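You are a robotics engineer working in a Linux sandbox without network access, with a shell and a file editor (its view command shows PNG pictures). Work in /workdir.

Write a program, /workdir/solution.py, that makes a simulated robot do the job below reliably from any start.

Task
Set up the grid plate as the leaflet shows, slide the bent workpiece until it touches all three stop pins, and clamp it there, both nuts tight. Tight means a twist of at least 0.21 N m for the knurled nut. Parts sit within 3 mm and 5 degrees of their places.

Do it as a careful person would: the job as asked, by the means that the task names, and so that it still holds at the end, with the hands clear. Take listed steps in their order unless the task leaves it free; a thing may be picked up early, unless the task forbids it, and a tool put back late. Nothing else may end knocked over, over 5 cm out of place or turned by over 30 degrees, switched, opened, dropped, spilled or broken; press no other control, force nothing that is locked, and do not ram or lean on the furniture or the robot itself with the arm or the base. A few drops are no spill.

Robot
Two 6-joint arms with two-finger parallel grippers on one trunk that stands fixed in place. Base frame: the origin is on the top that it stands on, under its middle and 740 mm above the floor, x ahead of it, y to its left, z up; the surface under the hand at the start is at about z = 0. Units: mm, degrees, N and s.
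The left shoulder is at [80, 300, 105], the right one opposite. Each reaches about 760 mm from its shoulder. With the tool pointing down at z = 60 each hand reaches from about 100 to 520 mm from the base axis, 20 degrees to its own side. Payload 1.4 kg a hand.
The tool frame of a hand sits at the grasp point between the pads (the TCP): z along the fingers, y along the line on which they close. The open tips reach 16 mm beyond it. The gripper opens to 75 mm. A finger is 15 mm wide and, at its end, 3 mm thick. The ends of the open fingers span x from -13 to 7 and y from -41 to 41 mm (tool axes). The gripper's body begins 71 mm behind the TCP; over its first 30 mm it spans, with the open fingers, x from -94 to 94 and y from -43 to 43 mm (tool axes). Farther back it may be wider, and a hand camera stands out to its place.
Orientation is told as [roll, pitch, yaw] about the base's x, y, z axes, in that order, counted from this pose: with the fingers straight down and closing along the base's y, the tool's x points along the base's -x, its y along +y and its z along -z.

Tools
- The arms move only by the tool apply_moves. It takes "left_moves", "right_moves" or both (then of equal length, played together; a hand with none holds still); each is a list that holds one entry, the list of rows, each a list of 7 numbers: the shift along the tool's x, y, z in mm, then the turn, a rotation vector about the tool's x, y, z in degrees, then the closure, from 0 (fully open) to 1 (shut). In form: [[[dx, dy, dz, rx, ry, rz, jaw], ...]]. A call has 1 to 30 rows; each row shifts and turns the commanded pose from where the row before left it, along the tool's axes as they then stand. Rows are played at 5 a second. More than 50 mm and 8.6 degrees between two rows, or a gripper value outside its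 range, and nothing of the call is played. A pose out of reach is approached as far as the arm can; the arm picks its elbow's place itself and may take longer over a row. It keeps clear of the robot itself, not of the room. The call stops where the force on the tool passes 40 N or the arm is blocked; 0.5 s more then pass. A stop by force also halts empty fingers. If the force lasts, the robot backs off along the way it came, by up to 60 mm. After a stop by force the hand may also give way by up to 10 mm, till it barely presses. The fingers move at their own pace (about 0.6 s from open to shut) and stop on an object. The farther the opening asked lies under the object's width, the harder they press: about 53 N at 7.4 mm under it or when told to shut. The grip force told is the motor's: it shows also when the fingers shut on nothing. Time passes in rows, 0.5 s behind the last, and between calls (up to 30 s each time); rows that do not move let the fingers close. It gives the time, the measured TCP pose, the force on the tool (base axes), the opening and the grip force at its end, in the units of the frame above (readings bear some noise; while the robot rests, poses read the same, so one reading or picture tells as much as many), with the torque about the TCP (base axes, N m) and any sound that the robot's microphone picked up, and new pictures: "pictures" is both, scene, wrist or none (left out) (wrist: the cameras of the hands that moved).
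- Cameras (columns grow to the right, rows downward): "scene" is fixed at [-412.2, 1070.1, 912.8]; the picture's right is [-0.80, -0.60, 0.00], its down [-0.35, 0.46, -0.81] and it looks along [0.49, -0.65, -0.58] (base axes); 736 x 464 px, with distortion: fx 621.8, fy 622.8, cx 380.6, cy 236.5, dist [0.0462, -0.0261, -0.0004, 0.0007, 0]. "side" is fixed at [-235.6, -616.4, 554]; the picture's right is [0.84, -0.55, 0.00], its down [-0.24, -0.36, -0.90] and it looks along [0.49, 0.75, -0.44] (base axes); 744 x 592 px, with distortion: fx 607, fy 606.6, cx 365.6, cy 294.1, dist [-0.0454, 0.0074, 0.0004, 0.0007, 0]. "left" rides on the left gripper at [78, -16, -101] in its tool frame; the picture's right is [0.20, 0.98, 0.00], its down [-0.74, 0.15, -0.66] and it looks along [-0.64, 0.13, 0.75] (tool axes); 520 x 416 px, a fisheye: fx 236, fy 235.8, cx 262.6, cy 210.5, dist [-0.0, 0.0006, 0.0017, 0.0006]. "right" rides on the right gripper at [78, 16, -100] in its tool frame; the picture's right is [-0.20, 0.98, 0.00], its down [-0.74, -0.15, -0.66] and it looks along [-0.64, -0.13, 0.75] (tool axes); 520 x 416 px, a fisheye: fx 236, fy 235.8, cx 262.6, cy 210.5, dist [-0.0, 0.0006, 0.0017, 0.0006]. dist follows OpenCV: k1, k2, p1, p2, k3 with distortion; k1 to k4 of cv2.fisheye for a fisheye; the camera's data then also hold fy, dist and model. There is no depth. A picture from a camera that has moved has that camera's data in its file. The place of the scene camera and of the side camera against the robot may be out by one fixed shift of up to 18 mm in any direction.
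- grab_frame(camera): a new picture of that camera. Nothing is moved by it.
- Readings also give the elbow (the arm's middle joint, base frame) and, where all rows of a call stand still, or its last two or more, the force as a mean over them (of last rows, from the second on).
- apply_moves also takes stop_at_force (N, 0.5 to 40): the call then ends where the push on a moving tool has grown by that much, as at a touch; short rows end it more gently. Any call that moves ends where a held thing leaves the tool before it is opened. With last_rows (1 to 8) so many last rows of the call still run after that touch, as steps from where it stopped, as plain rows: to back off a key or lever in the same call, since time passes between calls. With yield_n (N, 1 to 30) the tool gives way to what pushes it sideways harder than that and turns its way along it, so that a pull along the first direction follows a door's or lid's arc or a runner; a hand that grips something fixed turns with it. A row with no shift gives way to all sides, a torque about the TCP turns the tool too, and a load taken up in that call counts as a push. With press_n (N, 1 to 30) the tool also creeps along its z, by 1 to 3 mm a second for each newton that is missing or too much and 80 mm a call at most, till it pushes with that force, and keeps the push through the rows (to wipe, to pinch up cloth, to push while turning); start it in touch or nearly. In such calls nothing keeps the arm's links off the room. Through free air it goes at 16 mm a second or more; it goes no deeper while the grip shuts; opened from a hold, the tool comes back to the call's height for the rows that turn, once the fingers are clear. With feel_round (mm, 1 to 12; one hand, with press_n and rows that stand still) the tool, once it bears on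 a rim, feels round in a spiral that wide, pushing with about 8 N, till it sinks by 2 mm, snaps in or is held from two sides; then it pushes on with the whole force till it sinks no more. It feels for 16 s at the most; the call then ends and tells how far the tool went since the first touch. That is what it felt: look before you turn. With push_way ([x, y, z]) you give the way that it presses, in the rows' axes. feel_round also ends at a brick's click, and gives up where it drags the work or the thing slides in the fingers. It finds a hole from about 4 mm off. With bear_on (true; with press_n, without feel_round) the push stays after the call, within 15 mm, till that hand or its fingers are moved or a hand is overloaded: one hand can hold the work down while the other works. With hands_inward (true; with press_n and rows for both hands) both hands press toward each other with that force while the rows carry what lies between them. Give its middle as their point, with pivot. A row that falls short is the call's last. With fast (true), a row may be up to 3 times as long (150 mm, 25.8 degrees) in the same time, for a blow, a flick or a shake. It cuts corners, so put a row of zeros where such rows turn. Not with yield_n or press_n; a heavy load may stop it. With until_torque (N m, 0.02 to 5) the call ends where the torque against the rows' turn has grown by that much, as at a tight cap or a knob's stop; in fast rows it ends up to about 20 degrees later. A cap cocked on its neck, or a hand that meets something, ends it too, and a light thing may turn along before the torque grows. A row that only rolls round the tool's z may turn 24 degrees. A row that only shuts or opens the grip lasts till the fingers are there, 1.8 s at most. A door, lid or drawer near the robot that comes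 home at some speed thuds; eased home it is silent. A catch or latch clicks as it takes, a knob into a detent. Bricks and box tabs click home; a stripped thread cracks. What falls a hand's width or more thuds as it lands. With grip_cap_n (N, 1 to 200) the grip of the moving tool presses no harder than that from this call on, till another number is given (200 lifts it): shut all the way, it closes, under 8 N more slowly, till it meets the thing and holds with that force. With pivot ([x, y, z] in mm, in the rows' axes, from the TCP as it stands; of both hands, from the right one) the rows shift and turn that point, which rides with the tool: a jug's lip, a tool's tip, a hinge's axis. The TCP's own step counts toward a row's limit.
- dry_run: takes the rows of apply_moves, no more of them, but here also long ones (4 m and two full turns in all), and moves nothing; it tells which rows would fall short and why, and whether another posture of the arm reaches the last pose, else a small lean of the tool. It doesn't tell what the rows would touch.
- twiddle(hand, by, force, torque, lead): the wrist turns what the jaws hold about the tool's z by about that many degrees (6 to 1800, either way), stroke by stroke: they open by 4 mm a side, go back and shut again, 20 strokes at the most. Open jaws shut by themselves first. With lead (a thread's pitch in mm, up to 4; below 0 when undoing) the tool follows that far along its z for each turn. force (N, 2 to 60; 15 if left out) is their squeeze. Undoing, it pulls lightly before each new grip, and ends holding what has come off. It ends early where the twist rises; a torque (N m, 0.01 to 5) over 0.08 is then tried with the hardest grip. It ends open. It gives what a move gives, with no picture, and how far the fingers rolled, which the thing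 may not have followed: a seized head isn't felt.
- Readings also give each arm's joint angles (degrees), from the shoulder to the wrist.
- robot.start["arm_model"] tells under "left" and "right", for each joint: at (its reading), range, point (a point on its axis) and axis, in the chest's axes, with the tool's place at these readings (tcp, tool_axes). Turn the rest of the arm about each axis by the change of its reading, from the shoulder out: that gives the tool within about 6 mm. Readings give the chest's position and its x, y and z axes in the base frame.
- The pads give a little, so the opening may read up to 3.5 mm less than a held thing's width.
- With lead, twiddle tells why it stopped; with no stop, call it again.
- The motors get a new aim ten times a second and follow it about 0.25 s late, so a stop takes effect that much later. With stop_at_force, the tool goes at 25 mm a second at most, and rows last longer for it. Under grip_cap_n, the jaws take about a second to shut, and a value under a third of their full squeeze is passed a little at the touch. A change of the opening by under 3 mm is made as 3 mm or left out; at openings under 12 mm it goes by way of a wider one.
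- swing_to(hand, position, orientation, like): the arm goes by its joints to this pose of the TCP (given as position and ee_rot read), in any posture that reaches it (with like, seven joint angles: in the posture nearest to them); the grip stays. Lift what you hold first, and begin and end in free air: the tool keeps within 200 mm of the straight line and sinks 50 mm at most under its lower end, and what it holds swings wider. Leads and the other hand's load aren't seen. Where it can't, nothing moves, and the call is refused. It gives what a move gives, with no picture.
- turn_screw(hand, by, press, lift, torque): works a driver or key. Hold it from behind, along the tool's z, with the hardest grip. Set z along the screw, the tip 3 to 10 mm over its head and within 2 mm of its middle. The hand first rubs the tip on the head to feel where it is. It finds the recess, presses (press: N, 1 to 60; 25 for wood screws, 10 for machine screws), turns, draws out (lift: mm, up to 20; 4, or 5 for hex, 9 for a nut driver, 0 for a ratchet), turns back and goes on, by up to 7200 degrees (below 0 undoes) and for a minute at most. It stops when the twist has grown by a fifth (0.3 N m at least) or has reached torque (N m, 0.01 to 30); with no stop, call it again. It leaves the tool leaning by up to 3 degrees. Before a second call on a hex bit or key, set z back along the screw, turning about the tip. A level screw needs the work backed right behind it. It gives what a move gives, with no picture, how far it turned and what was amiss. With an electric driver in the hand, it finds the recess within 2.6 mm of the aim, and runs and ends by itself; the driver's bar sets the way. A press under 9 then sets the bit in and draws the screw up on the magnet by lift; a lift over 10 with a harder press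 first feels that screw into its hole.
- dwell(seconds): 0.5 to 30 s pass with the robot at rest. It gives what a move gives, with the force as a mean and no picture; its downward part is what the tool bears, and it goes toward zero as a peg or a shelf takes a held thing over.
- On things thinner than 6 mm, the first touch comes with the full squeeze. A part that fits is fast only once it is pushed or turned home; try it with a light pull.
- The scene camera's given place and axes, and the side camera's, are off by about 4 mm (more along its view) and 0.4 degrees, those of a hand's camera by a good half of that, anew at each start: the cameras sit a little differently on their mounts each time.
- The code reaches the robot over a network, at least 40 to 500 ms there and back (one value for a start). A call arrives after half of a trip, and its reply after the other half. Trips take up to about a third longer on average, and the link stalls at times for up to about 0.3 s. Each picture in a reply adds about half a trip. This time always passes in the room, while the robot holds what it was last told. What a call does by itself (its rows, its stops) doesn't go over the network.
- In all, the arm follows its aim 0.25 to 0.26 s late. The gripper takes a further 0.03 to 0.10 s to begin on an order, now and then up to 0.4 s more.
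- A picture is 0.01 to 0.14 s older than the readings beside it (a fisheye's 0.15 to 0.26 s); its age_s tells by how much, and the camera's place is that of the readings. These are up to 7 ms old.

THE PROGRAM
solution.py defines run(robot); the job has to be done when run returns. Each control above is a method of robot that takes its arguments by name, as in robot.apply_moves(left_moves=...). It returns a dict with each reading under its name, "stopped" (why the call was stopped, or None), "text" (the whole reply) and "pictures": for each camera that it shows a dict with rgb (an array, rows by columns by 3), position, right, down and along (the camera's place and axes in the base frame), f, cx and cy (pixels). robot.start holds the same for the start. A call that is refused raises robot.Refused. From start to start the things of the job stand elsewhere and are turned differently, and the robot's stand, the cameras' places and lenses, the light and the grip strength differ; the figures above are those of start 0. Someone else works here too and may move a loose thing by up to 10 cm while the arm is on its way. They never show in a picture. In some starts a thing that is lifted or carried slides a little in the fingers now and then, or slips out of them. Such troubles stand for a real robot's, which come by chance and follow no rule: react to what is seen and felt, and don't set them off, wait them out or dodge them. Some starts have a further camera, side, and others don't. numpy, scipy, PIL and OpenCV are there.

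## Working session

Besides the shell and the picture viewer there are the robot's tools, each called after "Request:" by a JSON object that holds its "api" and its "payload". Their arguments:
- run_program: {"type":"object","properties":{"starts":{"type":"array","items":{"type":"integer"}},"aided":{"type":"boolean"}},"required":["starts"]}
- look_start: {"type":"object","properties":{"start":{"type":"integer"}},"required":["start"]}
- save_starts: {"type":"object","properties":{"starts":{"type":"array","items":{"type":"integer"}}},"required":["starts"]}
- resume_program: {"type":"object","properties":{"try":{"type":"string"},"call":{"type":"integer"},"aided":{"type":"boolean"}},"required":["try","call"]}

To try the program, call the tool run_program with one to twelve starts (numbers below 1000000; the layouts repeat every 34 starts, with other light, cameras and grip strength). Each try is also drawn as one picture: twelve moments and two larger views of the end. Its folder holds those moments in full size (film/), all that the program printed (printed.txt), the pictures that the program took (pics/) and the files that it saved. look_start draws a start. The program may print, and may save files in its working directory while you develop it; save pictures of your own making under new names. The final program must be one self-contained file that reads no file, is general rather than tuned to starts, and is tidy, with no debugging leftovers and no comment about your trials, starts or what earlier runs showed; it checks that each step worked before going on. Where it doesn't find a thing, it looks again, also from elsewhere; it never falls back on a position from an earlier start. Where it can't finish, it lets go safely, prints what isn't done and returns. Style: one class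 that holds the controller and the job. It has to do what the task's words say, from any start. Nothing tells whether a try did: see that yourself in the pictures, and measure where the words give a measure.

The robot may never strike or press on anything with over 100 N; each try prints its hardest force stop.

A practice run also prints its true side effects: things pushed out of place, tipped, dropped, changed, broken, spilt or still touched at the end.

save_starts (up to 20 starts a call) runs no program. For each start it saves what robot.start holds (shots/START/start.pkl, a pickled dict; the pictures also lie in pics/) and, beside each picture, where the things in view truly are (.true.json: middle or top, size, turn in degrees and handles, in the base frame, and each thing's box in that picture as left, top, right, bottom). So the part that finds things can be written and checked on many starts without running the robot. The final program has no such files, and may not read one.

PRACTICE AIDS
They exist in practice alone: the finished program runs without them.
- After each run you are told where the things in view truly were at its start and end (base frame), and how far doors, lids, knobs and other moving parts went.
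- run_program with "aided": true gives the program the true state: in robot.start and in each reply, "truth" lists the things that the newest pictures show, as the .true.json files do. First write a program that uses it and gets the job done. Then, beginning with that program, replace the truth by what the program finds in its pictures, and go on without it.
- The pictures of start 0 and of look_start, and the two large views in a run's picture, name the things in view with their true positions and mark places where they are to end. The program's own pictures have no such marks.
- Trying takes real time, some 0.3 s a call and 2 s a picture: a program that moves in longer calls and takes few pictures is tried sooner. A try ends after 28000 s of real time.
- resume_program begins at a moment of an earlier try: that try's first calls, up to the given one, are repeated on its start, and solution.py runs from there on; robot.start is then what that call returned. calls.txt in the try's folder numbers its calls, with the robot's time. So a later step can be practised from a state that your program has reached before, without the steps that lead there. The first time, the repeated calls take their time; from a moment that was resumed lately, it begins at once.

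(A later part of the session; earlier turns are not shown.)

```bash
cd /workdir && cat src/b_umap.py src/d_cal.py
```

```text
CELL, MAP_LOW, MAP_HIGH = 4.0, np.array([-160.0, -900]), np.array([880.0, 900])
CELLS = np.stack(np.broadcast_arrays(np.arange(MAP_LOW[0], MAP_HIGH[0], CELL),
                                     np.arange(MAP_LOW[1], MAP_HIGH[1], CELL)[:, None], 0.0), -1)
LEVELS = (5, 24)
LEAFLET_HALF, LEAFLET_LEAN, RACK_HALF = 210.0, 32.0, np.array([84.0, 60, 23])
CLUTTER_HEIGHT, BIN_HEIGHT = 62.0, 130.0


def disc(radius):
    return cv2.getStructuringElement(cv2.MORPH_ELLIPSE, (2 * round(radius / CELL) + 1,) * 2)


def cells_near(point, reach):
    low, high = (np.maximum((point[:2] + way - MAP_LOW) / CELL, 0).astype(int) for way in (-reach, reach))
    return CELLS[low[1]:high[1], low[0]:high[0]]


def grown(mask, radius):
    return cv2.dilate(mask.view(np.uint8), disc(radius)) > 0


def opened(mask, radius):
    return grown(~grown(~mask, radius), radius)


def islands(mask):
    """The connected patches of a map, each with its middle and its length."""
    count, labels = cv2.connectedComponents(mask.view(np.uint8))
    for island in (labels == k for k in range(1, count)):
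        yield island, CELLS[island].mean(0), max(cv2.minAreaRect(CELLS[island][:, :2].astype(np.float32))[1])


def footprint(shapes, margin):
    """The cells of the bench map that lie within a margin of some solids."""
    mask = np.zeros(CELLS.shape[:2], bool)
    for shape in shapes:
        near = np.abs(CELLS[..., :2] - shape.at[:2, 3]).max(-1) < np.linalg.norm(shape.half) + shape.radius + margin
        mask[near] |= np.minimum(gap(shape, CELLS[near] + Z), gap(shape, CELLS[near] + 20 * Z)) < margin
    return mask


def on_map(layer, points):
    cell = np.clip((points[..., :2] - MAP_LOW) / CELL, 0, np.array(layer.shape[::-1]) - 1)
    return map_coordinates(layer, [cell[..., 1], cell[..., 0]], order=1)


def overhead(views, cells, colours):
    """For each colour, how much the pictures show it at each cell on average, and how much they do at the most."""
    total, most, weight = np.zeros((2, len(colours), *cells.shape[:2]), np.float32), 0, 1e-3
    for view in views:
        pixels, sight = project(view, cells), cells - view.camera[:3, 3]
        distance = np.linalg.norm(sight, axis=-1)
        seen = (sample(view.free.view(np.uint8), pixels) > 0) & (sight[..., 2] < -0.33 * distance)
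        shown = seen * np.array([sample(tint(view, colour), pixels) for colour in colours])
        total[0] += shown * (300 / distance) ** 2
        total[1], weight = np.maximum(total[1], shown), weight + seen * (300 / distance) ** 2
    return dict(zip(colours, total[0] / weight)), dict(zip(colours, total[1]))


def best_fit(terms, spots, headings):
    """The level pose, of those at spots with headings, at which patterns of points meet the highest values on maps."""
    poses = pose(turn(Z, headings), spots[:, None]).reshape(-1, 4, 4)
    scores = sum(on_map(layer.astype(np.float32), place(poses, points)).mean(1) for layer, points in terms) / len(terms)
    return poses[scores.argmax()], scores.max()


def dots(xs, ys):
    return np.array([[x, y, 0.0] for x in xs for y in ys])


def find_leaflet(clear, white):
    """The leaflet on its stand: a white face that leans back from a straight foot with free bench before and beside it."""
    soft = cv2.GaussianBlur(clear.astype(np.float32), (0, 0), 6)
    behind = cv2.blur(white * ~clear, (25, 25)) > 0.1
    edge = ~clear & grown(clear, 4) & behind & (np.abs(soft - 0.5) < 0.15)
    if not edge.any():
        return []
    back = heading(-np.stack(np.gradient(soft)[::-1], -1)[edge])
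    along = np.linspace(-200, 200, 21)
    terms = [(clear, dots((-3, -7), along)), (~clear, dots((2, 6), along)), (white, dots((20, 60, 100), along[::2])),
             (clear, dots((10, 25), (-222, -216, 216, 222)))]
    foot, score = best_fit(terms, CELLS[edge], back[:, None] + np.arange(-4, 5))
    face = solid(foot @ pose(turn(Y, LEAFLET_LEAN)) @ pose(position=(56, 0, 160)), (60, LEAFLET_HALF + 6, 165))
    return [face] if score > 0.7 else []


def find_rack(taken, black):
    """The low black block beside the plate."""
    heart = ~grown(~taken | (black < 0.4), 44) & (cv2.blur(taken.astype(np.float32), (70, 70)) < 0.55)
    if not heart.any():
        return []
    rim = np.array([[x, y, 0] for x in np.linspace(-1, 1, 9) for y in np.linspace(-1, 1, 7) if max(abs(x), abs(y)) == 1])
    terms = [(layer, rim * (RACK_HALF + side * step)) for layer, side in ((taken, -1), (~taken, 1)) for step in (2, 6)]
    at, score = best_fit(terms, CELLS[heart][:3000], np.arange(0, 180, 3)[None])
    return [solid(at, RACK_HALF)] if score > 0.75 else []


def patch(mask, height):
    """Cells of the bench map that things of at most some height stand on."""
    outside, inside = (cv2.distanceTransform(m.view(np.uint8), cv2.DIST_L2, 5) for m in (~mask, mask))
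    return Record(distances=CELL * np.minimum(outside - inside - 1, 500), height=height, share=1.0)


def silhouettes(view, kind, at, centre, step, half):
    """A part's silhouette on a level grid round a centre: that of its own colour, and that of its other pieces."""
    masks, eye = np.zeros((2, 2 * half + 1, 2 * half + 1), np.float32), view.camera[:3, 3]
    pieces = [(colour, place(at, corners) - eye) for colour, corners in kind.pieces]
    for colour, ways in sorted(pieces, key=lambda piece: -np.linalg.norm(piece[1].mean(0))):
        ring = cv2.convexHull((8 * ((cast(view, ways, centre[2]) - centre)[:, :2] / step + half)).astype(np.int32))
        for mask, own in zip(masks, (True, False)):
            cv2.fillConvexPoly(mask, ring, float((colour == kind.colour) == own), cv2.LINE_4, 3)
    return masks


def match(views, kind, centre, trials, slack=8):
    """Shifts each trial pose over the bench to where its silhouette covers the part's colour best. Gives scores up to 1."""
    step, half = max(kind.size / 36, 1.0), 28
    span = step * np.arange(-half - slack, half + slack + 1)
    grid = centre + np.stack(np.broadcast_arrays(span, span[:, None], 0.0), -1)
    gain, shown = 0, 0.15
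    for view in views:
        pixels = project(view, grid)
        seen = sample(view.free.astype(np.float32), pixels)
        layers = np.array([seen * sample(tint(view, colour), pixels) for colour in (kind.colour, "any")] + [seen])
        windows = np.lib.stride_tricks.sliding_window_view(layers, (3, 2 * half + 1, 2 * half + 1))[0]
        own, rest = np.stack([silhouettes(view, kind, at, centre, step, half) for at in trials], 1)
        ring, area = maximum_filter(own, (1, 9, 9)) - own, (own + rest).sum((1, 2)) + 1
        patterns = np.stack([2 * own - ring, 1.5 * rest, -own - 0.5 * rest], 1).reshape(len(trials), -1) / area[:, None]
        fit = (patterns @ windows.reshape(-1, patterns.shape[1]).T).reshape(len(trials), *windows.shape[:2])
        gain = gain + (fit + maximum_filter(fit, (1, 3, 3))) / 2
        shown = shown + (seen[slack:-slack, slack:-slack] * (own + rest)).sum((1, 2)) / area
    rows, columns = np.unravel_index(gain.reshape(len(trials), -1).argmax(1), gain.shape[1:])
    shifts = step * np.c_[columns - slack, rows - slack, 0 * rows]
    return gain.max((1, 2)) / np.maximum(shown, 0.8), shifted(np.array(trials), shifts)

    # ---- Calibration

    def camera(self, arm, q, slack, errors=None):
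        errors = arm.errors if errors is None else errors
        tool = base_error(arm.side, errors) @ chain(arm.side, q + joint_errors(errors, q, slack))[0]
        return tool @ nudge([0, 0, errors[12], *errors[9:12]]) @ arm.mount

    def develop(self, view):
        """Adds to a picture its colours, the camera's pose and the mask of what the hand leaves in sight."""
        arm = view.arm
        logs = np.log(view.rgb * arm.gains + 4, dtype=np.float32)
        soft = np.log(cv2.GaussianBlur(view.rgb * arm.gains, (0, 0), 1.1) + 4)
        view.light, view.hue = logs.mean(2), soft[..., ::2] - soft[..., 1:2]
        view.mat = np.linalg.norm(view.hue - MAT_HUE, axis=-1) < 0.17
        view.grey = (np.linalg.norm(view.hue, axis=-1) < 0.22) & ~view.mat
        view.tints, view.camera = {}, nudge([0, 0, 0, *arm.errors[9:12]]) @ arm.mount
        rows, columns = np.indices(view.mat.shape)
        view.lit = (np.hypot(columns - view.lens[2], rows - view.lens[3]) < 254) & (np.minimum(rows, columns) > 1)
        view.free = view.lit & ~cover(view, hand_pieces(view.width), 3)
        view.camera = self.camera(arm, view.q, view.slack)
        view.mat_light = np.median(view.light[view.mat & view.free]) if (view.mat & view.free).sum() > 500 else np.log(70)
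        return view

    def learn_camera(self, arm, views):
        """Finds a camera's colour cast from the hand's grey, and its true place from the open fingers."""
        mean = np.mean([view.rgb for view in views], 0).astype(np.float32)
        grey = mean[370:410, 230:290].mean((0, 1))
        arm.gains = grey.mean() / grey
        image = cv2.GaussianBlur(np.sqrt(mean * arm.gains), (0, 0), 0.7)
        image = image.mean(2) + 2 * np.abs(image[..., 1] - image[..., 0])
        half, depth = views[0].width / 2, np.arange(2, 32, 2.0)
        edges = [np.c_[6.15 + 0 * depth, half + 3.05 + 0.143 * depth + 0.0015 * depth ** 2, 16 - depth],
                 np.linspace([4.7, half, 16], [-2, half, 16], 5),
                 np.linspace([6.15, half + 1.1, 16], [6.15, half + 2, 16], 3),
                 np.c_[-3.5 - 1.4 * depth, half + 0 * depth, 16 - 1.593 * depth - 0.011 * depth ** 2]]
        points, normals = [], []
        for sign in (1, -1):
            inner = project(views[0], np.array([0, sign * (half + 5), -8]), arm.mount)
            for edge in edges:
                pixels = project(views[0], edge * [1, sign, 1], arm.mount)
                normal = unit(np.gradient(pixels, axis=0)[:, ::-1] * [1, -1])
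                points.append(edge * [1, sign, 1])
                normals.append(normal * np.sign((pixels.mean(0) - inner) @ normal.mean(0)))
        points, normals, shift = np.vstack(points), np.vstack(normals), np.zeros(3)
        for reach in (14, 8, 5, 3, 2, 2):
            pixels = project(views[0], points - shift, arm.mount)
            along = np.arange(-reach - 1, reach + 1.1, 0.5)
            profile = sample(image, pixels[:, None] + normals[:, None] * along[:, None])
            rise = profile[:, 4:] - profile[:, :-4]
            best = np.clip(rise.argmax(1), 1, rise.shape[1] - 2)
            around = np.take_along_axis(rise, best[:, None] + [-1, 0, 1], 1).T
            seen = pixels + normals * (along[best + 2] + 0.5 * peak_offset(*around))[:, None]
            weight = np.clip(around[1] / 1.5, 0, 1) * (around[1] > 0.4)
            shift = least_squares(
                lambda x: np.r_[weight * ((project(views[0], points - x, arm.mount) - seen) * normals).sum(1), 0.05 * x],
                shift, loss="cauchy", f_scale=max(0.4, reach / 4)).x
        arm.mount = shifted(arm.mount, shift)

    def add_sighting(self, view, fix):
        spread = 0.3 ** 2 * np.linalg.inv(fix.jacobian.T @ fix.jacobian) + np.diag([0.8] * 3 + [0.22] * 3) ** 2
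        view.arm.sightings.append(Record(q=view.q, slack=view.slack, pivot=fix.pivot, camera=fix.camera,
                                         weight=np.linalg.cholesky(np.linalg.inv(spread)).T))

    def calibrate(self):
        """Fits both arms' errors and the plate's place to all sightings of the plate."""
        def plate_at(x):
            return pose(turn(Z, x[2]), [x[0], x[1], PLATE_TOP])

        def misses(x):
            out = []
            for arm, errors in zip(self.arms, x[3:].reshape(2, -1)):
                out.append((errors - ERROR_MEAN) / ERROR_SPREAD)
                if arm.sightings:
                    q, slack, pivot, camera, weight = stacks[arm.name]
                    holes = shifted(plate_at(x), -HOLE_DEPTH_SEEN * Z) @ pivot
                    seen = self.camera(arm, q, slack, errors) @ np.linalg.inv(camera) @ pivot
                    out.append(np.einsum("nij,nj->ni", weight, as_change(np.linalg.inv(holes) @ seen)).ravel())
            return np.concatenate(out)

        stacks = {arm.name: [np.array([getattr(s, key) for s in arm.sightings])
                             for key in ("q", "slack", "pivot", "camera", "weight")] for arm in self.arms}
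        guess = np.concatenate([self.plate[:2, 3], [heading(self.plate[:3, 0])], *[arm.errors for arm in self.arms]])
        fit = least_squares(misses, guess, loss="soft_l1", f_scale=2.5, ftol=1e-4)
        self.plate = plate_at(fit.x)
        for arm, errors in zip(self.arms, fit.x[3:].reshape(2, -1)):
            arm.errors, arm.base = errors, base_error(arm.side, errors)
        return fit

    def sight_plate(self, view):
        """Uses a picture for the calibration if it shows enough of the plate. Gives the holes' fit."""
        arm = view.arm
        view.camera = self.camera(arm, view.q, view.slack)
        expected = None if self.plate is None else np.linalg.inv(self.plate) @ view.camera
        if arm.sightings:
            if sample(view.free.astype(np.float32), project(view, HOLES, expected)).sum() < 7:
                return None
            fix = track_holes(view, expected, HOLES, (14, 5, 3) if len(arm.sightings) < 5 else (6, 3))
        else:
            fix = lock_lattice(view)
            if fix is None:
                return None
            names = name_holes(view, fix)
            if expected is not None:
                names = [entry for entry in names if np.trace(entry[1][:3, :3].T @ expected[:3, :3]) > 2.7]
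            if len(names) < 2 or names[0][0] < max(12, names[1][0] + 6):
                return None
            fix = track_holes(view, names[0][1], HOLES, (4, 3))
        if fix is None or len(fix.holes) < 7 or fix.miss > 0.7:
            return None
        if self.plate is None:
            self.plate = view.camera @ np.linalg.inv(fix.camera)
        self.add_sighting(view, fix)
        self.calibrate()
        view.camera = self.camera(arm, view.q, view.slack)
        return fix
```

```bash
cd /workdir && cat src/e_plan.py src/f_find.py src/f_grasp.py
```

```text
    # ---- Planning

    def obstacles(self, arm, ignore=None):
        """Everything that an arm has to keep clear of, but for the bench top, the plate and its own links."""
        shapes = MAST + self.furniture + arm_solids(-arm.side, mirrored(-arm.side, PARK))
        if self.plate is not None:
            shapes += [solid(self.plate @ pose(position=GRID[name]), (0, 0, STUD_HEIGHT), 4) for name in STUDS]
        for part in self.parts:
            if part is not ignore and part.grip is None:
                shapes += part_solids(part)
        return shapes

    def clearance(self, arm, q, balls, shapes):
        """For each row of joint angles, the gap to the bench top or the plate, and that to all else."""
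        tool, joints = self.tool(arm, q), chain(arm.side, q)[1]
        points, radii = place(tool, balls[:, :3]), balls[:, 3]
        links = [joints[:, 2] + (joints[:, 3] - joints[:, 2]) * share for share in (0, 0.25, 0.5, 0.75, 1)]
        links += [joints[:, 1] + (joints[:, 2] - joints[:, 1]) * share for share in (0.5, 0.75)] + [joints[:, 4]]
        links, thick = np.stack(links, 1), np.array([55, 55, 52, 48, 42, 48, 48, 45])
        below = np.minimum((points[..., 2] - radii).min(1), (links[..., 2] - thick).min(1))
        if self.plate is not None:
            below = np.minimum(below, (gap(self.plate_solid(), points) - radii).min(1))
        beside = np.min([link.share * (gap(link, points) - radii).min(1) for link in arm_solids(arm.side, q)[:3]], 0)
        centre = place(tool, np.array([[0, 0, -70.0]]))
        span = np.linalg.norm(balls[:, :3] - [0, 0, -70], axis=1).max() + 60
        for shape in shapes:
            near = gap(shape, centre)[:, 0] < span
            beside = np.minimum(beside, shape.share * (gap(shape, links) - thick).min(1))
            if near.any():
                beside[near] = np.minimum(beside[near], shape.share * (gap(shape, points[near]) - radii).min(1))
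        return below, beside

    def balls(self, arm):
        """The hand as it is, or as it will open, with what it holds."""
        hand = hand_balls(max(arm.width, 75 * (1 - arm.jaw)), arm.width)
        return np.vstack([hand, load_balls(arm.held)]) if arm.held else hand

    def plate_solid(self):
        return solid(shifted(self.plate, -PLATE_TOP * Z), (*PLATE_HALF, PLATE_TOP))

    def reachable(self, arm, q, spare=2.0):
        read = q - arm.errors[:6]
        with np.errstate(invalid="ignore"):
            return ((read > JOINT_LOW + spare) & (read < JOINT_HIGH - spare)).all(-1) & (q[..., 2] > min(spare, 0) - 62)

    def route(self, arm, goal):
        """Stations of a free way by the joints to a goal, or None. A way with less room is taken if there is no other."""
        start, balls, shapes = self.joints(arm), self.balls(arm), self.obstacles(arm)
        ends = np.minimum(*self.clearance(arm, np.array([start, goal]), balls, shapes))
        known = {}

        def free(a, b, care):
            key = a.tobytes() + b.tobytes()
            if key not in known:
                q = np.linspace(a, b, int(np.abs((b - a) * [2, 2, 2, 1.4, 1, 0.6]).max() / 4) + 2)
                away = np.array([np.abs((q - end) * [5, 5, 5, 4, 3, 1]).max(1) for end in (start, goal)])
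                room = np.minimum(*self.clearance(arm, q, balls, shapes))
                known[key] = away, room if self.reachable(arm, q[1:-1], 0).all() else -np.inf
            away, room = known[key]
            return np.all(room > np.minimum(care * TRAVEL_GAP, (ends[:, None] + 0.15 * care ** 2 * away).min(0) - 1.5))

        def ways_up(q):
            lifts = [q + [0, -lean, -bend, 0, 0, 0] for lean, bend in ((4, 3), (10, 3), (5, 14), (22, 0), (15, 25))]
            lifts += list(self.solve(arm, shifted(self.tool(arm, q), np.outer((50, 120), Z))))
            lifts += [np.array([q[0], -12, 14, -12, q[4] / 2, q[5]]), np.array([q[0], -12, 14, -30, 0, q[5]])]
            return [lift for lift in lifts if self.reachable(arm, lift, 0)]

        ups, downs = ways_up(start), ways_up(goal)
        options = [[]] + [[q] for q in ups + downs] + [[a, b] for a in ups for b in downs]
        options.sort(key=lambda via: effort(np.diff([start, *via, goal], axis=0)).sum())
        options += [[a, ups[-1], downs[-1], b] for a in ups for b in downs]
        for care in (1.8, 1, 0.55, 0.3)[not arm.held:]:
            for via in options:
                stations = [start, *via, goal]
                if all(free(a, b, care) for a, b in zip(stations, stations[1:])):
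                    return stations[1:]
        return None

    def travel(self, arm, goal):
        """Takes an arm to joint angles through free air. Tells whether it got there."""
        for other in self.arms:
            if other is not arm and not self.park(other):
                return False
        self.busy = arm
        return self.go(arm, goal)

    def go(self, arm, goal):
        stations = self.route(arm, goal)
        if stations is None or self.play([(arm, self.sweep(arm, stations))]):
            return False
        return np.abs(self.joints(arm) - goal).max() < 3

    def park(self, arm):
        goal = mirrored(arm.side, PARK)
        return np.abs(arm.q + arm.errors[:6] - goal).max() < 5 or self.go(arm, goal)

    def view_poses(self, arm, target, distance, rate):
        """Free poses from which a hand's camera sees a point, best first. rate(lines of sight, joints) is their cost."""
        turns = np.array(np.meshgrid(np.arange(-180, 180, 15), np.arange(-60, 36, 12), np.arange(-45, 46, 15))).reshape(3, -1)
        rotations = turn(Z, turns[0]) @ turn(Y, turns[1]) @ turn(X, turns[2]) @ DOWN
        spot = place(arm.mount, distance * unit(np.array([0, -0.42, 1])))
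        tools = pose(rotations, target - rotations @ spot)
        q = self.solve(arm, tools)
        good = self.reachable(arm, q, 4)
        q, eyes = q[good], (tools[good] @ arm.mount)[:, :3, 3]
        order = np.argsort(rate(unit(target - eyes), q) + 0.1 * effort(q - self.joints(arm)))
        balls, shapes = self.balls(arm), self.obstacles(arm)
        for batch in np.split(order, range(24, len(order), 24)):
            room = np.minimum(*self.clearance(arm, q[batch], balls, shapes))
            sight = np.linspace(eyes[batch], target - 45 * unit(target - eyes[batch]), 12, axis=1)
            open_view = np.min([gap(shape, sight).min(1) for shape in shapes + arm_solids(arm.side, q[batch])[:3]], 0)
            yield from q[batch[(room > 10) & (open_view > 10)]]

    def look_at(self, arm, target, distances, rate):
        """A picture of a point from a fitting pose, or None."""
        for distance in distances:
            for _, q in zip(range(4), self.view_poses(arm, target, distance, rate)):
                if self.travel(arm, q):
                    return self.develop(self.look(arm))
        return None

    def look_from(self, slant, point, distances, earlier=()):
        """A picture of a point at about a slant from above, from another side than earlier ones. None if no arm gets there."""
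        def rate(sight, q):
            same = [np.maximum(sight @ unit(point - view.camera[:3, 3]) - 0.7, 0) for view in earlier]
            return ((np.degrees(np.arccos(-sight[:, 2])) - slant) / 16) ** 2 + np.abs(q[:, 4]) / 40 + 20 * sum(same)

        def remoteness(arm):
            return abs(np.hypot(point[0] - 60, point[1] - 300 * arm.side) - 280) - 40 * (arm is self.busy)

        for arm in sorted(self.arms, key=remoteness):
            self.set_jaw(arm, 75, 0)
            view = self.look_at(arm, point, distances, rate)
            if view is not None:
                return view
        return None

    # ---- Finding things

    def bare(self, view, but=None):
        """A picture without the robot, the leaflet and the parts that are known."""
        shapes = MAST + self.leaflet
        for arm, q in view.others:
            shapes += arm_solids(arm.side, q + arm.errors[:6])[:3 if arm is view.arm else None]
        pieces = [piece for part in self.parts if part is not but for piece in part_pieces(part)]
        pieces += [place(self.plate, GRID[name] + lathe((3, 0), (3, STUD_HEIGHT))) for name in STUDS]
        out = masked(view, shade_of(view, shapes) | cover(view, pieces, 3))
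        darker = cv2.morphologyEx(cv2.GaussianBlur(view.light, (0, 0), 1), cv2.MORPH_BLACKHAT, np.ones((61, 61)))
        on_plate = cover(view, [place(self.plate, box((*-PLATE_HALF, -PLATE_TOP), (*PLATE_HALF, 0)))])
        out.tints = {"black": tint(view, "black") * np.where(on_plate, ramp(darker, 0.5, 0.9), 1)}
        return out

    def supports(self, but=None):
        """The solids on which a part could come to rest."""
        return self.rack + [self.plate_solid()] + [
            part_solids(part)[0] for part in self.parts if part is not but and part.home and part.kind in (PAD, WORKPIECE)]

    def trials(self, kind, view, point, leaning):
        """Poses in which a picture would show a part at a point, each with a handicap for being unlikely."""
        turns = [(stance[:3, :3], 0.01 * k + 0.005 * cost * bool(k)) for k, (stance, cost) in enumerate(kind.stances)]
        if leaning:
            axes, tilts = ([Y], (25, 45, 65, 115, 135)) if kind.closing is None else ([X, -X, Y, -Y], (18,))
            turns += [(turn(axis, tilt), 0.06) for axis in axes for tilt in tilts]
        floors = {0.0} | {round(shape.at[2, 3] + shape.half[2]) for shape in self.supports() if gap(shape, point[None])[0] < 45}
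        out = []
        for rotation, handicap in turns:
            even = kind.closing is None and abs(rotation[2, 2]) > 0.99
            for turned in turn(Z, np.arange(0, 360, 360 if even else 15)) @ rotation:
                lowest = (kind.corners @ turned[2]).min()
                out += [(turned, floor - lowest, handicap) for floor in floors]
        if kind in (PAD, PIN) and PLATE_TOP in floors:
            out.append((np.eye(3), PLATE_TOP - PEG_LENGTH, -0.02))
        return [(pose(turned, cast(view, point - view.camera[:3, 3], z + turned[2] @ kind.middle) - turned @ kind.middle), handicap)
                for turned, z, handicap in out]

    def stands(self, part):
        """Whether a part could be at a pose: on free ground, not inside anything, and borne by something."""
        corners, centre, supports = place(part.at, part.kind.corners), middle(part), self.supports()
        lowest = corners[:, 2].min()
        if not on_map(self.ground.view(np.uint8), centre[None])[0]:
            return False
        if abs(lowest - PLATE_TOP + PEG_LENGTH) < 1 and part.kind in (PAD, PIN):
            return np.linalg.norm(place(self.plate, HOLES) - centre * (X + Y) - PLATE_TOP * Z, axis=1).min() < 8
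        under = np.array([[*centre[:2], lowest - 1]])
        bearers = [shape for shape in supports if not (part.kind.colour == "black" and shape in self.rack)]
        return (min(gap(shape, corners[corners[:, 2] > lowest + 4]).min() for shape in supports) > -4
                and (lowest < 2 or min(gap(shape, under)[0] for shape in bearers) < 0))

    def explain(self, views, kinds, point, leaning=False):
        """The kinds and poses that explain what the pictures show at a point, as parts with a score, best first."""
        def worth(view):
            sight = point - view.camera[:3, 3]
            around = project(view, point + dots((-0.4, 0, 0.4), (-0.4, 0, 0.4)) * kinds[0].size)
            return sample(view.free.astype(np.float32), around).mean() ** 2 * np.maximum(-sight[2], 0) / np.linalg.norm(sight) ** 2.5

        views = sorted(views, key=worth, reverse=True)[:4]
        views = [view for view in views if worth(view) >= 0.3 * worth(views[0])]
        out = []
        for kind in kinds:
            poses, handicaps = zip(*self.trials(kind, views[0], point, leaning))
            out += [new_part(kind, at, score - handicap) for score, at, handicap in zip(*match(views, kind, point, poses), handicaps)]
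        return filter(self.stands, sorted(out, key=lambda guess: -guess.score))

    def spots(self, views, colours, cells):
        """For each colour, the points at which the pictures agree on a patch of it, the clearest first."""
        out = {colour: [] for colour in colours}
        ground = on_map(self.ground.view(np.uint8), cells) > 0
        plate, rack = (on_map(footprint(shapes, 6).view(np.uint8), cells) > 0 for shapes in ([self.plate_solid()], self.rack))
        allowed = {"black": ~rack, "steel": ~grown(plate | rack, 12)}
        for level in LEVELS:
            points = cells + level * Z
            mean, _ = overhead(views, points, colours + ["mat"])
            for colour in colours:
                size = 9.0 if colour == "steel" else 1.3
                shown = mean[colour] * ramp(mean["mat"], 0.6, 0.35) * ground * allowed.get(colour, 1)
                peak = cv2.GaussianBlur(shown, (0, 0), size) - cv2.GaussianBlur(shown, (0, 0), 4 * size)
                found = (peak > 0.17 + 0.25 * plate * (colour == "black")) & (peak == cv2.dilate(peak, disc(6 * size)))
                out[colour] += zip(peak[found], points[found])
        return {colour: [point for _, point in sorted(found, key=lambda entry: -entry[0])] for colour, found in out.items()}

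    def recognise(self, views, kinds, cells=CELLS, but=None):
        """Parts that the pictures show and that are not known yet, of some kinds and their like in colour, best first."""
        views, found = [self.bare(view, but) for view in views], []
        for colour, points in self.spots(views, list(dict.fromkeys(kind.colour for kind in kinds)), cells).items():
            like, left = [kind for kind in KINDS if kind.colour == colour], views
            for point in points[:20]:
                if not any(sample(view.free * tint(view, colour), project(view, point[None]))[0] > 0.2 for view in left):
                    continue
                guess = next(self.explain(left, like, point), None)
                if colour != "black" and (guess is None or guess.score < 0.45):
                    guess = next(self.explain(left, like, point, True), None)
                if guess and guess.score > 0.15:
                    found.append(guess)
                    left = [masked(view, cover(view, part_pieces(guess), 3)) for view in left]
        return sorted(found, key=lambda guess: -guess.score)

    def map_bench(self, views):
        """Finds where the bench is clear, the leaflet, the rack, the bin, and the ground on which parts can be."""
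        (mean, most), (_, higher) = (overhead(views, CELLS + level * Z, ("mat", "white", "black", "brass")) for level in LEVELS)
        self.clear = (most["mat"] > 0) & (higher["mat"] > 0)
        known = footprint(FEET + [self.plate_solid()], 8)
        self.leaflet = find_leaflet((most["mat"] > 0) | known, mean["white"]) or self.leaflet
        self.rack = find_rack((most["mat"] + higher["mat"] == 0) & ~known, mean["black"]) or self.rack
        self.bin = grown(opened(mean["brass"] > 0.5, 32), 24) & ~self.clear
        self.known = footprint(FEET + [self.plate_solid()] + self.rack + self.leaflet, 12)
        large = [island for island, _, length in islands(opened(~self.clear & ~self.known, 8)) if length > 260]
        self.ground = ~grown(np.any(large + [self.bin], 0), 12) & ~footprint(FEET + self.leaflet, 6)

    def map_around(self, views, point):
        """Clears the map round a point where near pictures show bare bench."""
        cells = cells_near(point, 130)
        seen = np.all([overhead(views, cells + level * Z, ["mat"])[1]["mat"] > 0 for level in LEVELS], 0)
        columns, rows = ((cells[seen, :2] - MAP_LOW) / CELL).round().astype(int).T
        self.clear[rows, columns] = True
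        self.map_clutter()

    def map_clutter(self, height=CLUTTER_HEIGHT):
        """Takes all that is neither clear nor known for an obstacle."""
        self.known |= footprint([shape for part in self.parts for shape in part_solids(part)], 14)
        rest = opened(~self.clear & ~self.known, 4)
        self.furniture = self.leaflet + self.rack + [patch(rest, height), patch(self.bin, BIN_HEIGHT)]

    # ---- Choosing grasps

    def sunk(self, kind, at):
        """How far a part at a pose has to rise to come out of a hole or off a stud."""
        local = np.linalg.inv(self.plate) @ at
        name = min(GRID, key=lambda name: np.linalg.norm((GRID[name] - local[:3, 3])[:2]))
        if np.linalg.norm((GRID[name] - local[:3, 3])[:2]) > 5 or local[2, 2] < 0.9:
            return 0.0
        return max(0.0, (STUD_HEIGHT if name in STUDS and kind.bores else 0) - local[2, 3])

    def stop(self, kind, at, cost=0.0, name=None, skews=(0,)):
        """A place where a part can be taken or left. It may be taken askew by some angles, as the fingers square it."""
        rise = LIFT + self.sunk(kind, at) if kind is not WORKPIECE else 32 + 28 * (at[2, 3] > PLATE_TOP)
        about = place(at, kind.anchor)
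        poses = pose(position=about) @ pose(turn(Z, skews)) @ pose(position=-about) @ at
        return Record(at=at, cost=cost, name=name, rise=rise, poses=(poses[:, None] @ kind.spins).reshape(-1, 4, 4),
                      skew_costs=np.repeat((np.array(skews) / 14) ** 2, len(kind.spins)))

    def relays(self, part):
        """Places to leave a part so as to take it anew: spare holes, and free spots on the bench."""
        kind, stops = part.kind, []
        shapes = self.obstacles(self.arms[0], part)
        if kind in (PAD, PIN):
            for name in ("A1", "A3", "A5", "D5", "G1", "G3", "G5"):
                at = self.plate @ pose(position=GRID[name] - PEG_LENGTH * Z)
                if min(gap(shape, place(at, 20 * Z[None]))[0] for shape in shapes) > 18:
                    stops.append(self.stop(kind, at, 2.5, name))
        spots = np.array([[x, y, 12.0] for x in range(60, 521, 20) for y in range(-700, 701, 20)])
        room = np.min([gap(shape, spots) for shape in shapes + [self.plate_solid()]], 0)
        room = room - np.linalg.norm(kind.corners - kind.middle, axis=1).max()
        roomy = (room > 20) & (np.min([gap(foot, spots) for foot in FEET], 0) > 100)
        spots, room = spots[roomy], room[roomy]
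        wishes = [middle(part), self.plate[:3, 3], (200, 0, 0), (380, 0, 0)]
        wishes += [(x, y * side, 0) for x, y in ((260, 130), (330, 300), (230, 480)) for side in (1, -1)]
        chosen = {np.argmin(np.linalg.norm(spots - wish, axis=1) - 3 * np.minimum(room, 60)) for wish in wishes if len(spots)}
        for k in sorted(chosen):
            for stance, cost in kind.stances:
                even = kind.closing is None and abs(stance[2, 2]) > 0.9
                for yaw in range(0, 360, 360 if even else 30):
                    at = pose(turn(Z, yaw)) @ stance
                    at = shifted(at, (spots[k] - place(at, kind.middle)) * [1, 1, 0])
                    stops.append(self.stop(kind, at, cost + 2 * ramp(room[k], 50, 20)))
        return stops

    def rate_reach(self, arm, stop, grasps):
        """The tool poses for each spin of a part and each grasp, and their costs as far as reach and the bench go."""
        tools = stop.poses[:, None] @ grasps
        cost = np.full(tools.shape[:2], np.inf, np.float32)
        likely = (tools[..., 2, 2] < -0.45) & (np.abs(tools[..., 2, 1]) < 0.3)
        likely[likely] = (tools[likely][:, 2] @ HAND_EXTREMES).min(1) > 0.5
        tools_left = tools[likely]
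        q = self.solve(arm, tools_left)
        read = q - arm.errors[:6]
        spare = np.minimum(np.minimum(read - JOINT_LOW, JOINT_HIGH - read).min(1), q[:, 2] + 62)
        lean = np.degrees(np.arcsin(np.abs(tools_left[:, 2, :2])))
        rated = (2 * ramp(spare, 14, 3) + (lean[:, 0] / 40) ** 2 + lean[:, 1] / 8 + np.abs(q[:, 4]) / 90
                 + np.abs(q[:, 5]) / 200 + ramp(q[:, 2], 0, -60))
        for failed in arm.failures:
            alignment = np.einsum("nij,ij->n", tools_left[:, :3, :3], failed[:3, :3])
            rated += 4 * ramp(np.linalg.norm(tools_left[:, :3, 3] - failed[:3, 3], axis=1), 36, 18) * ramp(alignment, 2.4, 2.9)
        cost[likely] = np.where(spare > 3, rated, np.inf)
        return tools, cost + stop.skew_costs[:, None]

    def rate_room(self, arm, kind, stop, tools, shapes):
        """The further cost of tool poses for how near the hand comes to things there and on its ways in and out."""
        ways = np.array([tools, shifted(tools, stop.rise * Z), (tools + hover(tools)) / 2, hover(tools)])
        q = self.solve(arm, ways)
        good = self.reachable(arm, q).all(0)
        cost = np.full(len(tools), np.inf)
        if good.any():
            gaps = self.clearance(arm, q[:, good].reshape(-1, 6), kind.hand, shapes)
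            below, beside = np.reshape(gaps, (2, len(ways), -1)).min(1)
            cost[good] = np.where((below > 0.5) & (beside > 1.5), 1.5 * ramp(below, 3, 0.5) + 6 * ramp(beside, 14, 1.5) ** 2, np.inf)
        return cost

    def plan(self, part, goal, holder=None, relay=True):
        """The next step on the cheapest chain of carries to a goal: the arm, the stop and the tool's pose there.
        That is a grasp, or, for a part in a hand, where to leave it. None if there is no such chain."""
        kind = part.kind
        grasps, grasp_costs = kind.grasps, kind.grasp_costs + 4
        if holder:
            grasps, grasp_costs = np.concatenate([grasps, [np.linalg.inv(part.grip)]]), np.r_[grasp_costs, np.inf]
        loose = kind is STRAP and part.at[2, 3] < 15 or kind in (PIN, SLEEVE) and abs(part.at[2, 2]) < 0.7
        stops = [goal] + ([] if holder else [self.stop(kind, part.at, np.inf, skews=(0, 15, -15, 30, -30) if loose else (0,))])
        shapes = [self.obstacles(arm, part) for arm in self.arms]
        checked, costs, best = {}, [], None
        for enough in (13 if holder is None else 6, np.inf) if relay else [np.inf]:
            costs += [[self.rate_reach(arm, stop, grasps)[1].min(0) for arm in self.arms] for stop in stops[len(costs):]]
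            table = np.array(costs)
            if kind is NUT:
                table[0][:, np.abs(grasps[:, 2, 2]) < 0.998] = np.inf
            for _ in range(1500):
                for key, (cost, _) in checked.items():
                    table[key] = cost
                total, steps = cheapest_chain(table, np.array([stop.cost for stop in stops]), grasp_costs,
                                              holder and self.arms.index(holder))
                doubtful = [key for key in steps if key not in checked]
                if total > enough or not doubtful:
                    break
                for key in doubtful:
                    stop, arm = stops[key[0]], self.arms[key[1]]
                    tools, cost = (a[:, 0] for a in self.rate_reach(arm, stop, grasps[key[2], None]))
                    left = np.isfinite(cost)
                    cost[left] += self.rate_room(arm, kind, stop, tools[left], shapes[key[1]])
                    checked[key] = cost.min(), tools[cost.argmin()]
            if steps and not doubtful:
                best = Record(arm=self.arms[steps[0][1]], stop=stops[steps[0][0]], tool=checked[steps[0]][1], cost=total)
            if best and total <= enough or enough == np.inf:
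                break
            stops += self.relays(part)
        return best
```

```bash
cd /workdir && cat src/g_act.py
```

```text
    # ---- Close looks

    def unhidden(self, view, part=None):
        """A picture without what the parts hide. Given a part, all that stands in front of it is left out."""
        eye = view.camera[:3, 3]
        reach = np.inf if part is None else np.linalg.norm(middle(part) - eye)
        before = [other for other in self.parts if other is not part and np.linalg.norm(middle(other) - eye) < reach]
        hidden = cover(view, [piece for other in before for piece in part_pieces(other)], 2)
        if part is not None:
            walls = [shape for shape in self.rack + [self.plate_solid()] if middle(part)[2] < shape.at[2, 3] + shape.half[2]]
            hidden |= shade_of(view, walls, reach)
        return masked(view, hidden)

    def refit(self, view, part, frame, spread, turns=(0,)):
        """Corrects a part's pose from a picture, if it is about where it was taken to be, or turned about the frame's y."""
        view = self.unhidden(view, part)
        for angle in turns:
            for reaches in ((9, 6, 4, 3, 2, 2), (22, 14, 9, 6, 4, 3, 2, 2)):
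                guess = frame @ pose(turn(Y, angle)) @ np.linalg.inv(frame) @ part.at
                fit = fit_outline([view], part.kind, guess, frame, spread, reaches)
                if fit.quality > 0.55:
                    part.at = fit.at
                    return True
        return False

    def refit_resting(self, view, part, spread):
        return self.refit(view, part, pose(position=middle(part)), resting_spread(part, spread))

    def refit_held(self, view, part):
        tool = self.tool(view.arm)
        part.at = tool @ part.grip
        found = self.refit(view, part, tool, [2.5, 0.5, 1.5, 1.5, 3, 1.5], (0, 15, -15, 30, -30))
        part.grip = np.linalg.inv(tool) @ part.at
        return found

    def plate_in(self, view):
        """The plate's pose as one picture has it, which cancels what is left of the arm's errors there."""
        fix = track_holes(self.unhidden(view), np.linalg.inv(self.plate) @ view.camera, HOLES, (6, 3), 0.6)
        if fix is None or fix.miss > 0.6:
            return self.plate
        return view.camera @ np.linalg.inv(fix.camera) @ pose(position=HOLE_DEPTH_SEEN * Z)

    def identify(self, views, part):
        """The kinds and poses that fit near pictures of a part, best first, with scores up to 1."""
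        open_views, out = [self.unhidden(view, part) for view in views], []
        bare = [self.bare(view, part) for view in open_views]

        def rated(guess, used, spread):
            fit = fit_outline(open_views[used], guess.kind, guess.at, pose(position=middle(guess)), spread, (7, 5, 3, 2, 2))
            coloured = match(bare[used], guess.kind, place(fit.at, guess.kind.middle), [fit.at], 1)[0][0]
            return 0.6 * fit.quality + 0.4 * coloured, fit.at

        for leaning in (False, True):
            for guess in distinct(self.explain(bare, alike(part.kind), middle(part), leaning), 35, 4):
                if leans(guess):
                    guess.at = rated(guess, slice(None), [4, 4, 4, 10, 10, 10])[1]
                fits = [rated(guess, slice(k, k + 1), resting_spread(guess, 4)) for k in range(len(views))]
                unlikely = 0.05 * leans(guess) + 0.05 * (guess.at[2, 2] < -0.9 and guess.kind is not PAD)
                out.append(new_part(guess.kind, fits[0][1], np.mean([score for score, _ in fits]) - unlikely))
            out.sort(key=lambda guess: -guess.score)
            if out and out[0].score > 0.7:
                break
        return distinct(out, 20, 2)

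    def inspect(self, part):
        """Looks at a resting part from near by and follows it if it was moved. It is forgotten if it is not found."""
        for _ in range(3):
            views, guesses = [], []
            for slant in (36, 64):
                view = self.look_from(slant, middle(part), (160, 200, 260, 340), views)
                if view is None:
                    break
                views.append(view)
                guesses = self.identify(views, part)
                scores = [guess.score for guess in guesses] + [0, 0]
                if scores[0] < 0.25 or scores[0] > max(0.62, scores[1] + 0.11) and not leans(guesses[0]):
                    break
            if guesses and guesses[0].score > (0.52 if part.kind.colour == "black" else 0.4):
                part.kind, part.at, part.score = guesses[0].kind, guesses[0].at, guesses[0].score
                self.map_around(views, middle(part))
                return True
            moved = self.recognise(views, [part.kind], cells_near(middle(part), 150), part) if views else []
            moved = [guess for guess in moved if guess.score > 0.25 and np.linalg.norm(middle(guess) - middle(part)) > 8]
            if not moved:
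                break
            part.kind, part.at = moved[0].kind, moved[0].at
        self.forget(part)
        return False

    def on_plate(self, part):
        return gap(self.plate_solid(), middle(part)[None] * (X + Y))[0] < 0

    def forget(self, part):
        self.parts.remove(part)
        self.missed[part.kind] = middle(part) * (X + Y)

    def survey(self):
        """Pictures of the whole bench from both hands."""
        views = []
        for arm in self.arms:
            self.set_jaw(arm, 75, 0)
            views += [self.look(arm) for q in SURVEY if self.travel(arm, mirrored(arm.side, q) + arm.errors[:6])]
        return views

    def take_stock(self, views):
        """Maps the bench anew, with all the loose parts on it."""
        self.parts = [part for part in self.parts if part.home]
        self.map_bench(views)
        self.parts += self.recognise(views, KINDS)
        self.map_clutter()

    def candidates(self, kind):
        """Things that may be loose parts of a kind: known ones, then ones near where it was lost, then ones anywhere."""
        def known():
            loose = [part for part in self.parts if not part.home and part.kind in alike(kind)]
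            return sorted(loose, key=lambda part: (part.tries + (part.kind is not kind), not self.on_plate(part), -part.score))

        def around(point, distances, looks):
            views = []
            for _ in range(looks):
                views += filter(None, [self.look_from(10, point, distances, views)])
                for part in self.recognise(views, [kind], cells_near(point, 260))[:3] if views else ():
                    self.parts.append(part)
                    yield part

        yield from known()
        if kind in self.missed:
            yield from around(self.missed[kind], (250, 320), 3)
        self.take_stock([self.develop(view) for view in self.survey()])
        yield from known()
        for _, point, _ in islands(opened(self.ground & ~self.clear & ~self.known, 4)):
            yield from around(point, (200, 280), 1)
        for point in dots((160, 420), (0, 280, -280, 560, -560)):
            yield from around(point, (280, 360), 1)

    # ---- Handling

    def attempt(self, action, part, step):
        """Does a planned step. If it fails, steps like it count as costlier from then on."""
        if step and not action(part, step):
            step.arm.failures.append(step.tool)
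            return False
        return bool(step)

    def grasp(self, part, step):
        """Shuts the fingers on a part. Tells whether they have it."""
        arm, kind = step.arm, part.kind
        self.set_jaw(arm, kind.width + JAW_ROOM, 0)
        if not self.travel(arm, self.solve(arm, hover(step.tool))):
            return False
        before = part.at
        if not self.refit_resting(self.develop(self.look(arm)), part, 1.5):
            return False
        tool = part.at @ np.linalg.inv(before) @ step.tool
        if np.linalg.norm((tool - step.tool)[:3, 3]) > 8:
            return False
        if not self.glide(arm, tool @ pose(position=-4 * Z), 9):
            self.settle(arm, tool, within=0.9, tries=3)
            self.set_jaw(arm, 0, 4)
        if not self.holds(arm, kind):
            self.let_go(arm, kind)
            return False
        anchor = place(np.linalg.inv(part.at), tool[:3, 3]) * (Z if kind.closing is None else 1)
        part.grip, arm.held = squared(kind, np.linalg.inv(self.tool(arm)) @ part.at, anchor), part
        return True

    def holds(self, arm, kind):
        return abs(arm.width + 1.5 - kind.width) < 3.5

    def unhand(self, arm):
        if arm.held:
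            arm.held.at = self.tool(arm) @ arm.held.grip
            arm.held.grip = arm.held = None

    def let_go(self, arm, kind):
        """Opens the fingers and backs away."""
        self.unhand(arm)
        self.set_jaw(arm, kind.width + JAW_ROOM - 4, 3)
        self.glide(arm, hover(self.tool(arm)), 8)

    def tool_for(self, part, at, near):
        """The tool's pose, closest to a given one, that holds a part at a pose."""
        spin = 0
        if part.kind.closing is None:
            local = np.linalg.inv(at) @ near @ part.grip
            spin = np.degrees(np.arctan2(local[1, 0] - local[0, 1], local[0, 0] + local[1, 1]))
        return at @ pose(turn(Z, spin)) @ np.linalg.inv(part.grip)

    def put(self, part, step):
        """Carries the part in the hand to a stop and sets it down, still held. Tells whether that worked."""
        arm, stop, grip = step.arm, step.stop, part.grip
        if not self.travel(arm, self.solve(arm, shifted(step.tool, stop.rise * Z))):
            self.glide(arm, shifted(self.tool(arm), 30 * Z), 5)
            return False
        view = self.develop(self.look(arm))
        self.refit_held(view, part)
        at = stop.at if stop.name is None else self.plate_in(view) @ np.linalg.inv(self.plate) @ stop.at
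        tool = self.tool_for(part, at, step.tool)
        if twist(part.kind, grip, part.grip) > 5 or np.linalg.norm((tool - step.tool)[:3, 3]) > 6:
            return False
        if not self.reachable(arm, self.solve(arm, shifted(tool, np.outer((0, stop.rise), Z))), 0).all():
            return False
        if self.sunk(part.kind, stop.at):
            return self.seat(arm, part, tool, self.sunk(part.kind, stop.at))
        self.settle(arm, shifted(tool, (stop.rise - 8) * Z), part.kind.middle @ part.grip[:3, :3].T + part.grip[:3, 3], 1.5, 2)
        return not (self.glide(arm, shifted(tool, 3 * Z), 5) or self.glide(arm, shifted(tool, -2 * Z), 2, False))

    def stir(self, arm, press, radius):
        """Rubs the tool round in a widening spiral, aimed some way below where it is."""
        centre, share = shifted(self.tool(arm), -press * Z), np.linspace(0, 1, 29)[1:]
        spiral = turn(Z, 1080 * share)[:, :, 0] * (radius * (0.3 + 0.7 * share))[:, None]
        path = self.solve(arm, shifted(centre, np.vstack([spiral, 0 * Z])))
        if self.reachable(arm, path, -6).all():
            self.play([(arm, path)], False)

    def seat(self, arm, part, tool, depth):
        """Lowers a held part into its hole or over its stud. Where it bears on the rim, it is stirred, then tried to the side."""
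        sight = unit((tool[:3, 3] - (tool @ arm.mount)[:3, 3]) * (X + Y))
        floor = tool[2, 3] + (THREAD_LENGTH if part.kind is NUT else 0)
        through = max(tool[2, 3] + depth - 8, floor + 1.5)
        for along, across in ((0, 0), (1.5, 0), (-1.5, 0), (0, 1.5), (0, -1.5)):
            aim = shifted(tool, along * sight + across * np.cross(Z, sight))
            self.glide(arm, shifted(aim, (depth + 5) * Z), 5)
            self.settle(arm, shifted(aim, (depth + 3) * Z), part.grip[:3, 3], 0.5, 4)
            if self.glide(arm, shifted(aim, (depth - 14) * Z), 3, False):
                break
            if self.tool(arm)[2, 3] > through:
                self.stir(arm, 6, 5)
            if not self.holds(arm, part.kind):
                return False
            if self.tool(arm)[2, 3] < through:
                self.glide(arm, shifted(self.tool(arm), (floor - 3 - self.tool(arm)[2, 3]) * Z), 3, False)
                return True
        self.glide(arm, shifted(tool, (depth + LIFT) * Z), 5)
        return False

    def dropped(self, arm):
        """Whether the part has left the fingers. Then it is lost till it is found again."""
        part = arm.held
        if self.holds(arm, part.kind) and (part.kind is not WORKPIECE or self.refit_held(self.develop(self.look(arm)), part)):
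            return False
        self.let_go(arm, part.kind)
        self.forget(part)
        return True

    def set_aside(self, arm):
        """Leaves the part in the hand at a free place near by; from a little above it, if the fingers are in the way."""
        part, here = arm.held, self.tool(arm)[:3, 3]
        near = sorted(self.relays(part), key=lambda stop: np.linalg.norm(stop.at[:3, 3] - here) + 30 * stop.cost)[:80]
        stops = (self.stop(part.kind, shifted(stop.at, height * Z), name=stop.name) for height in (0, 7, 18)
                 for stop in near if not (height and stop.name))
        for _, step in zip(range(4), filter(None, (self.plan(part, stop, arm, False) for stop in stops))):
            if self.attempt(self.put, part, step):
                return self.let_go(arm, part.kind)
            if self.dropped(arm):
                return None
        self.park(arm)
        lowest = place(self.tool(arm) @ part.grip, part.kind.corners)[:, 2].min()
        self.glide(arm, shifted(self.tool(arm), -lowest * Z), 4, False, stop_at_force=12)
        return self.let_go(arm, part.kind)

    def drag(self, piece):
        """Draws the workpiece toward an arm under its shut fingertips, for when its flange is out of reach."""
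        arm = min(self.arms, key=lambda arm: abs(piece.at[1, 3] - 300 * arm.side))
        shapes, balls = self.obstacles(arm, piece), hand_balls(0, 0)
        toward = heading([60, 300 * arm.side, 0] - piece.at[:3, 3])
        pulls = DRAG * turn(Z, toward + np.arange(-60, 61, 15))[:, :, 0]
        swept = place(piece.at, WORKPIECE.balls[:, :3]) + pulls[:, None, None] * np.linspace(0.3, 1, 5)[:, None, None]
        room = np.min([gap(shape, swept).min((1, 2)) for shape in shapes + [self.plate_solid()]], 0)
        pull = pulls[(np.minimum(room, 25) + 0.3 * pulls @ pulls[4] / DRAG).argmax()]
        spots = place(piece.at, dots(np.linspace(-56, 56, 5), (-32, -5, 22)) + 2 * Z)
        leans = turn(Z, toward + np.arange(150, 211, 15))[:, None] @ turn(Y, -np.arange(0, 56, 5)) @ DOWN
        tools = pose(leans.reshape(-1, 3, 3), spots[:, None]).reshape(-1, 4, 4) @ pose(position=(-6, 0, -16))
        ways = np.array([tools, shifted(tools, 30 * Z), shifted(tools, pull)])
        q = self.solve(arm, ways)
        good = self.reachable(arm, q, 3).all(0)
        if good.any():
            good[good] = self.clearance(arm, q[0, good], balls, shapes + part_solids(piece)[1:])[1] > 6
        for tool in sorted(tools[good], key=lambda tool: tool[2, 2] - tool[:3, 3] @ pull / 400 / DRAG)[:1]:
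            self.set_jaw(arm, 0, 0)
            if self.travel(arm, self.solve(arm, shifted(tool, 30 * Z))):
                self.glide(arm, shifted(tool, -16 * Z), 4, False)
                self.glide(arm, shifted(tool, pull - 16 * Z), 3, False)
                piece.at = shifted(piece.at, pull)
                self.glide(arm, shifted(self.tool(arm), 60 * Z), 6)

    def carry(self, part, goal):
        """Takes a part to a goal, or to a place from which it can be taken better. Tells whether it is at the goal."""
        step = self.plan(part, goal)
        if step is None and part.kind is WORKPIECE and not self.on_plate(part):
            self.drag(part)
        if not self.attempt(self.grasp, part, step):
            part.tries += 1
            return False
        arm = step.arm
        self.glide(arm, shifted(self.tool(arm), (step.stop.rise + 3) * Z), 5)
        for _ in range(4):
            step = self.holds(arm, part.kind) and self.plan(part, goal, arm)
            if self.attempt(self.put, part, step):
                self.let_go(arm, part.kind)
                return step.stop is goal
            if self.dropped(arm):
                return False
        self.set_aside(arm)
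        return False
```

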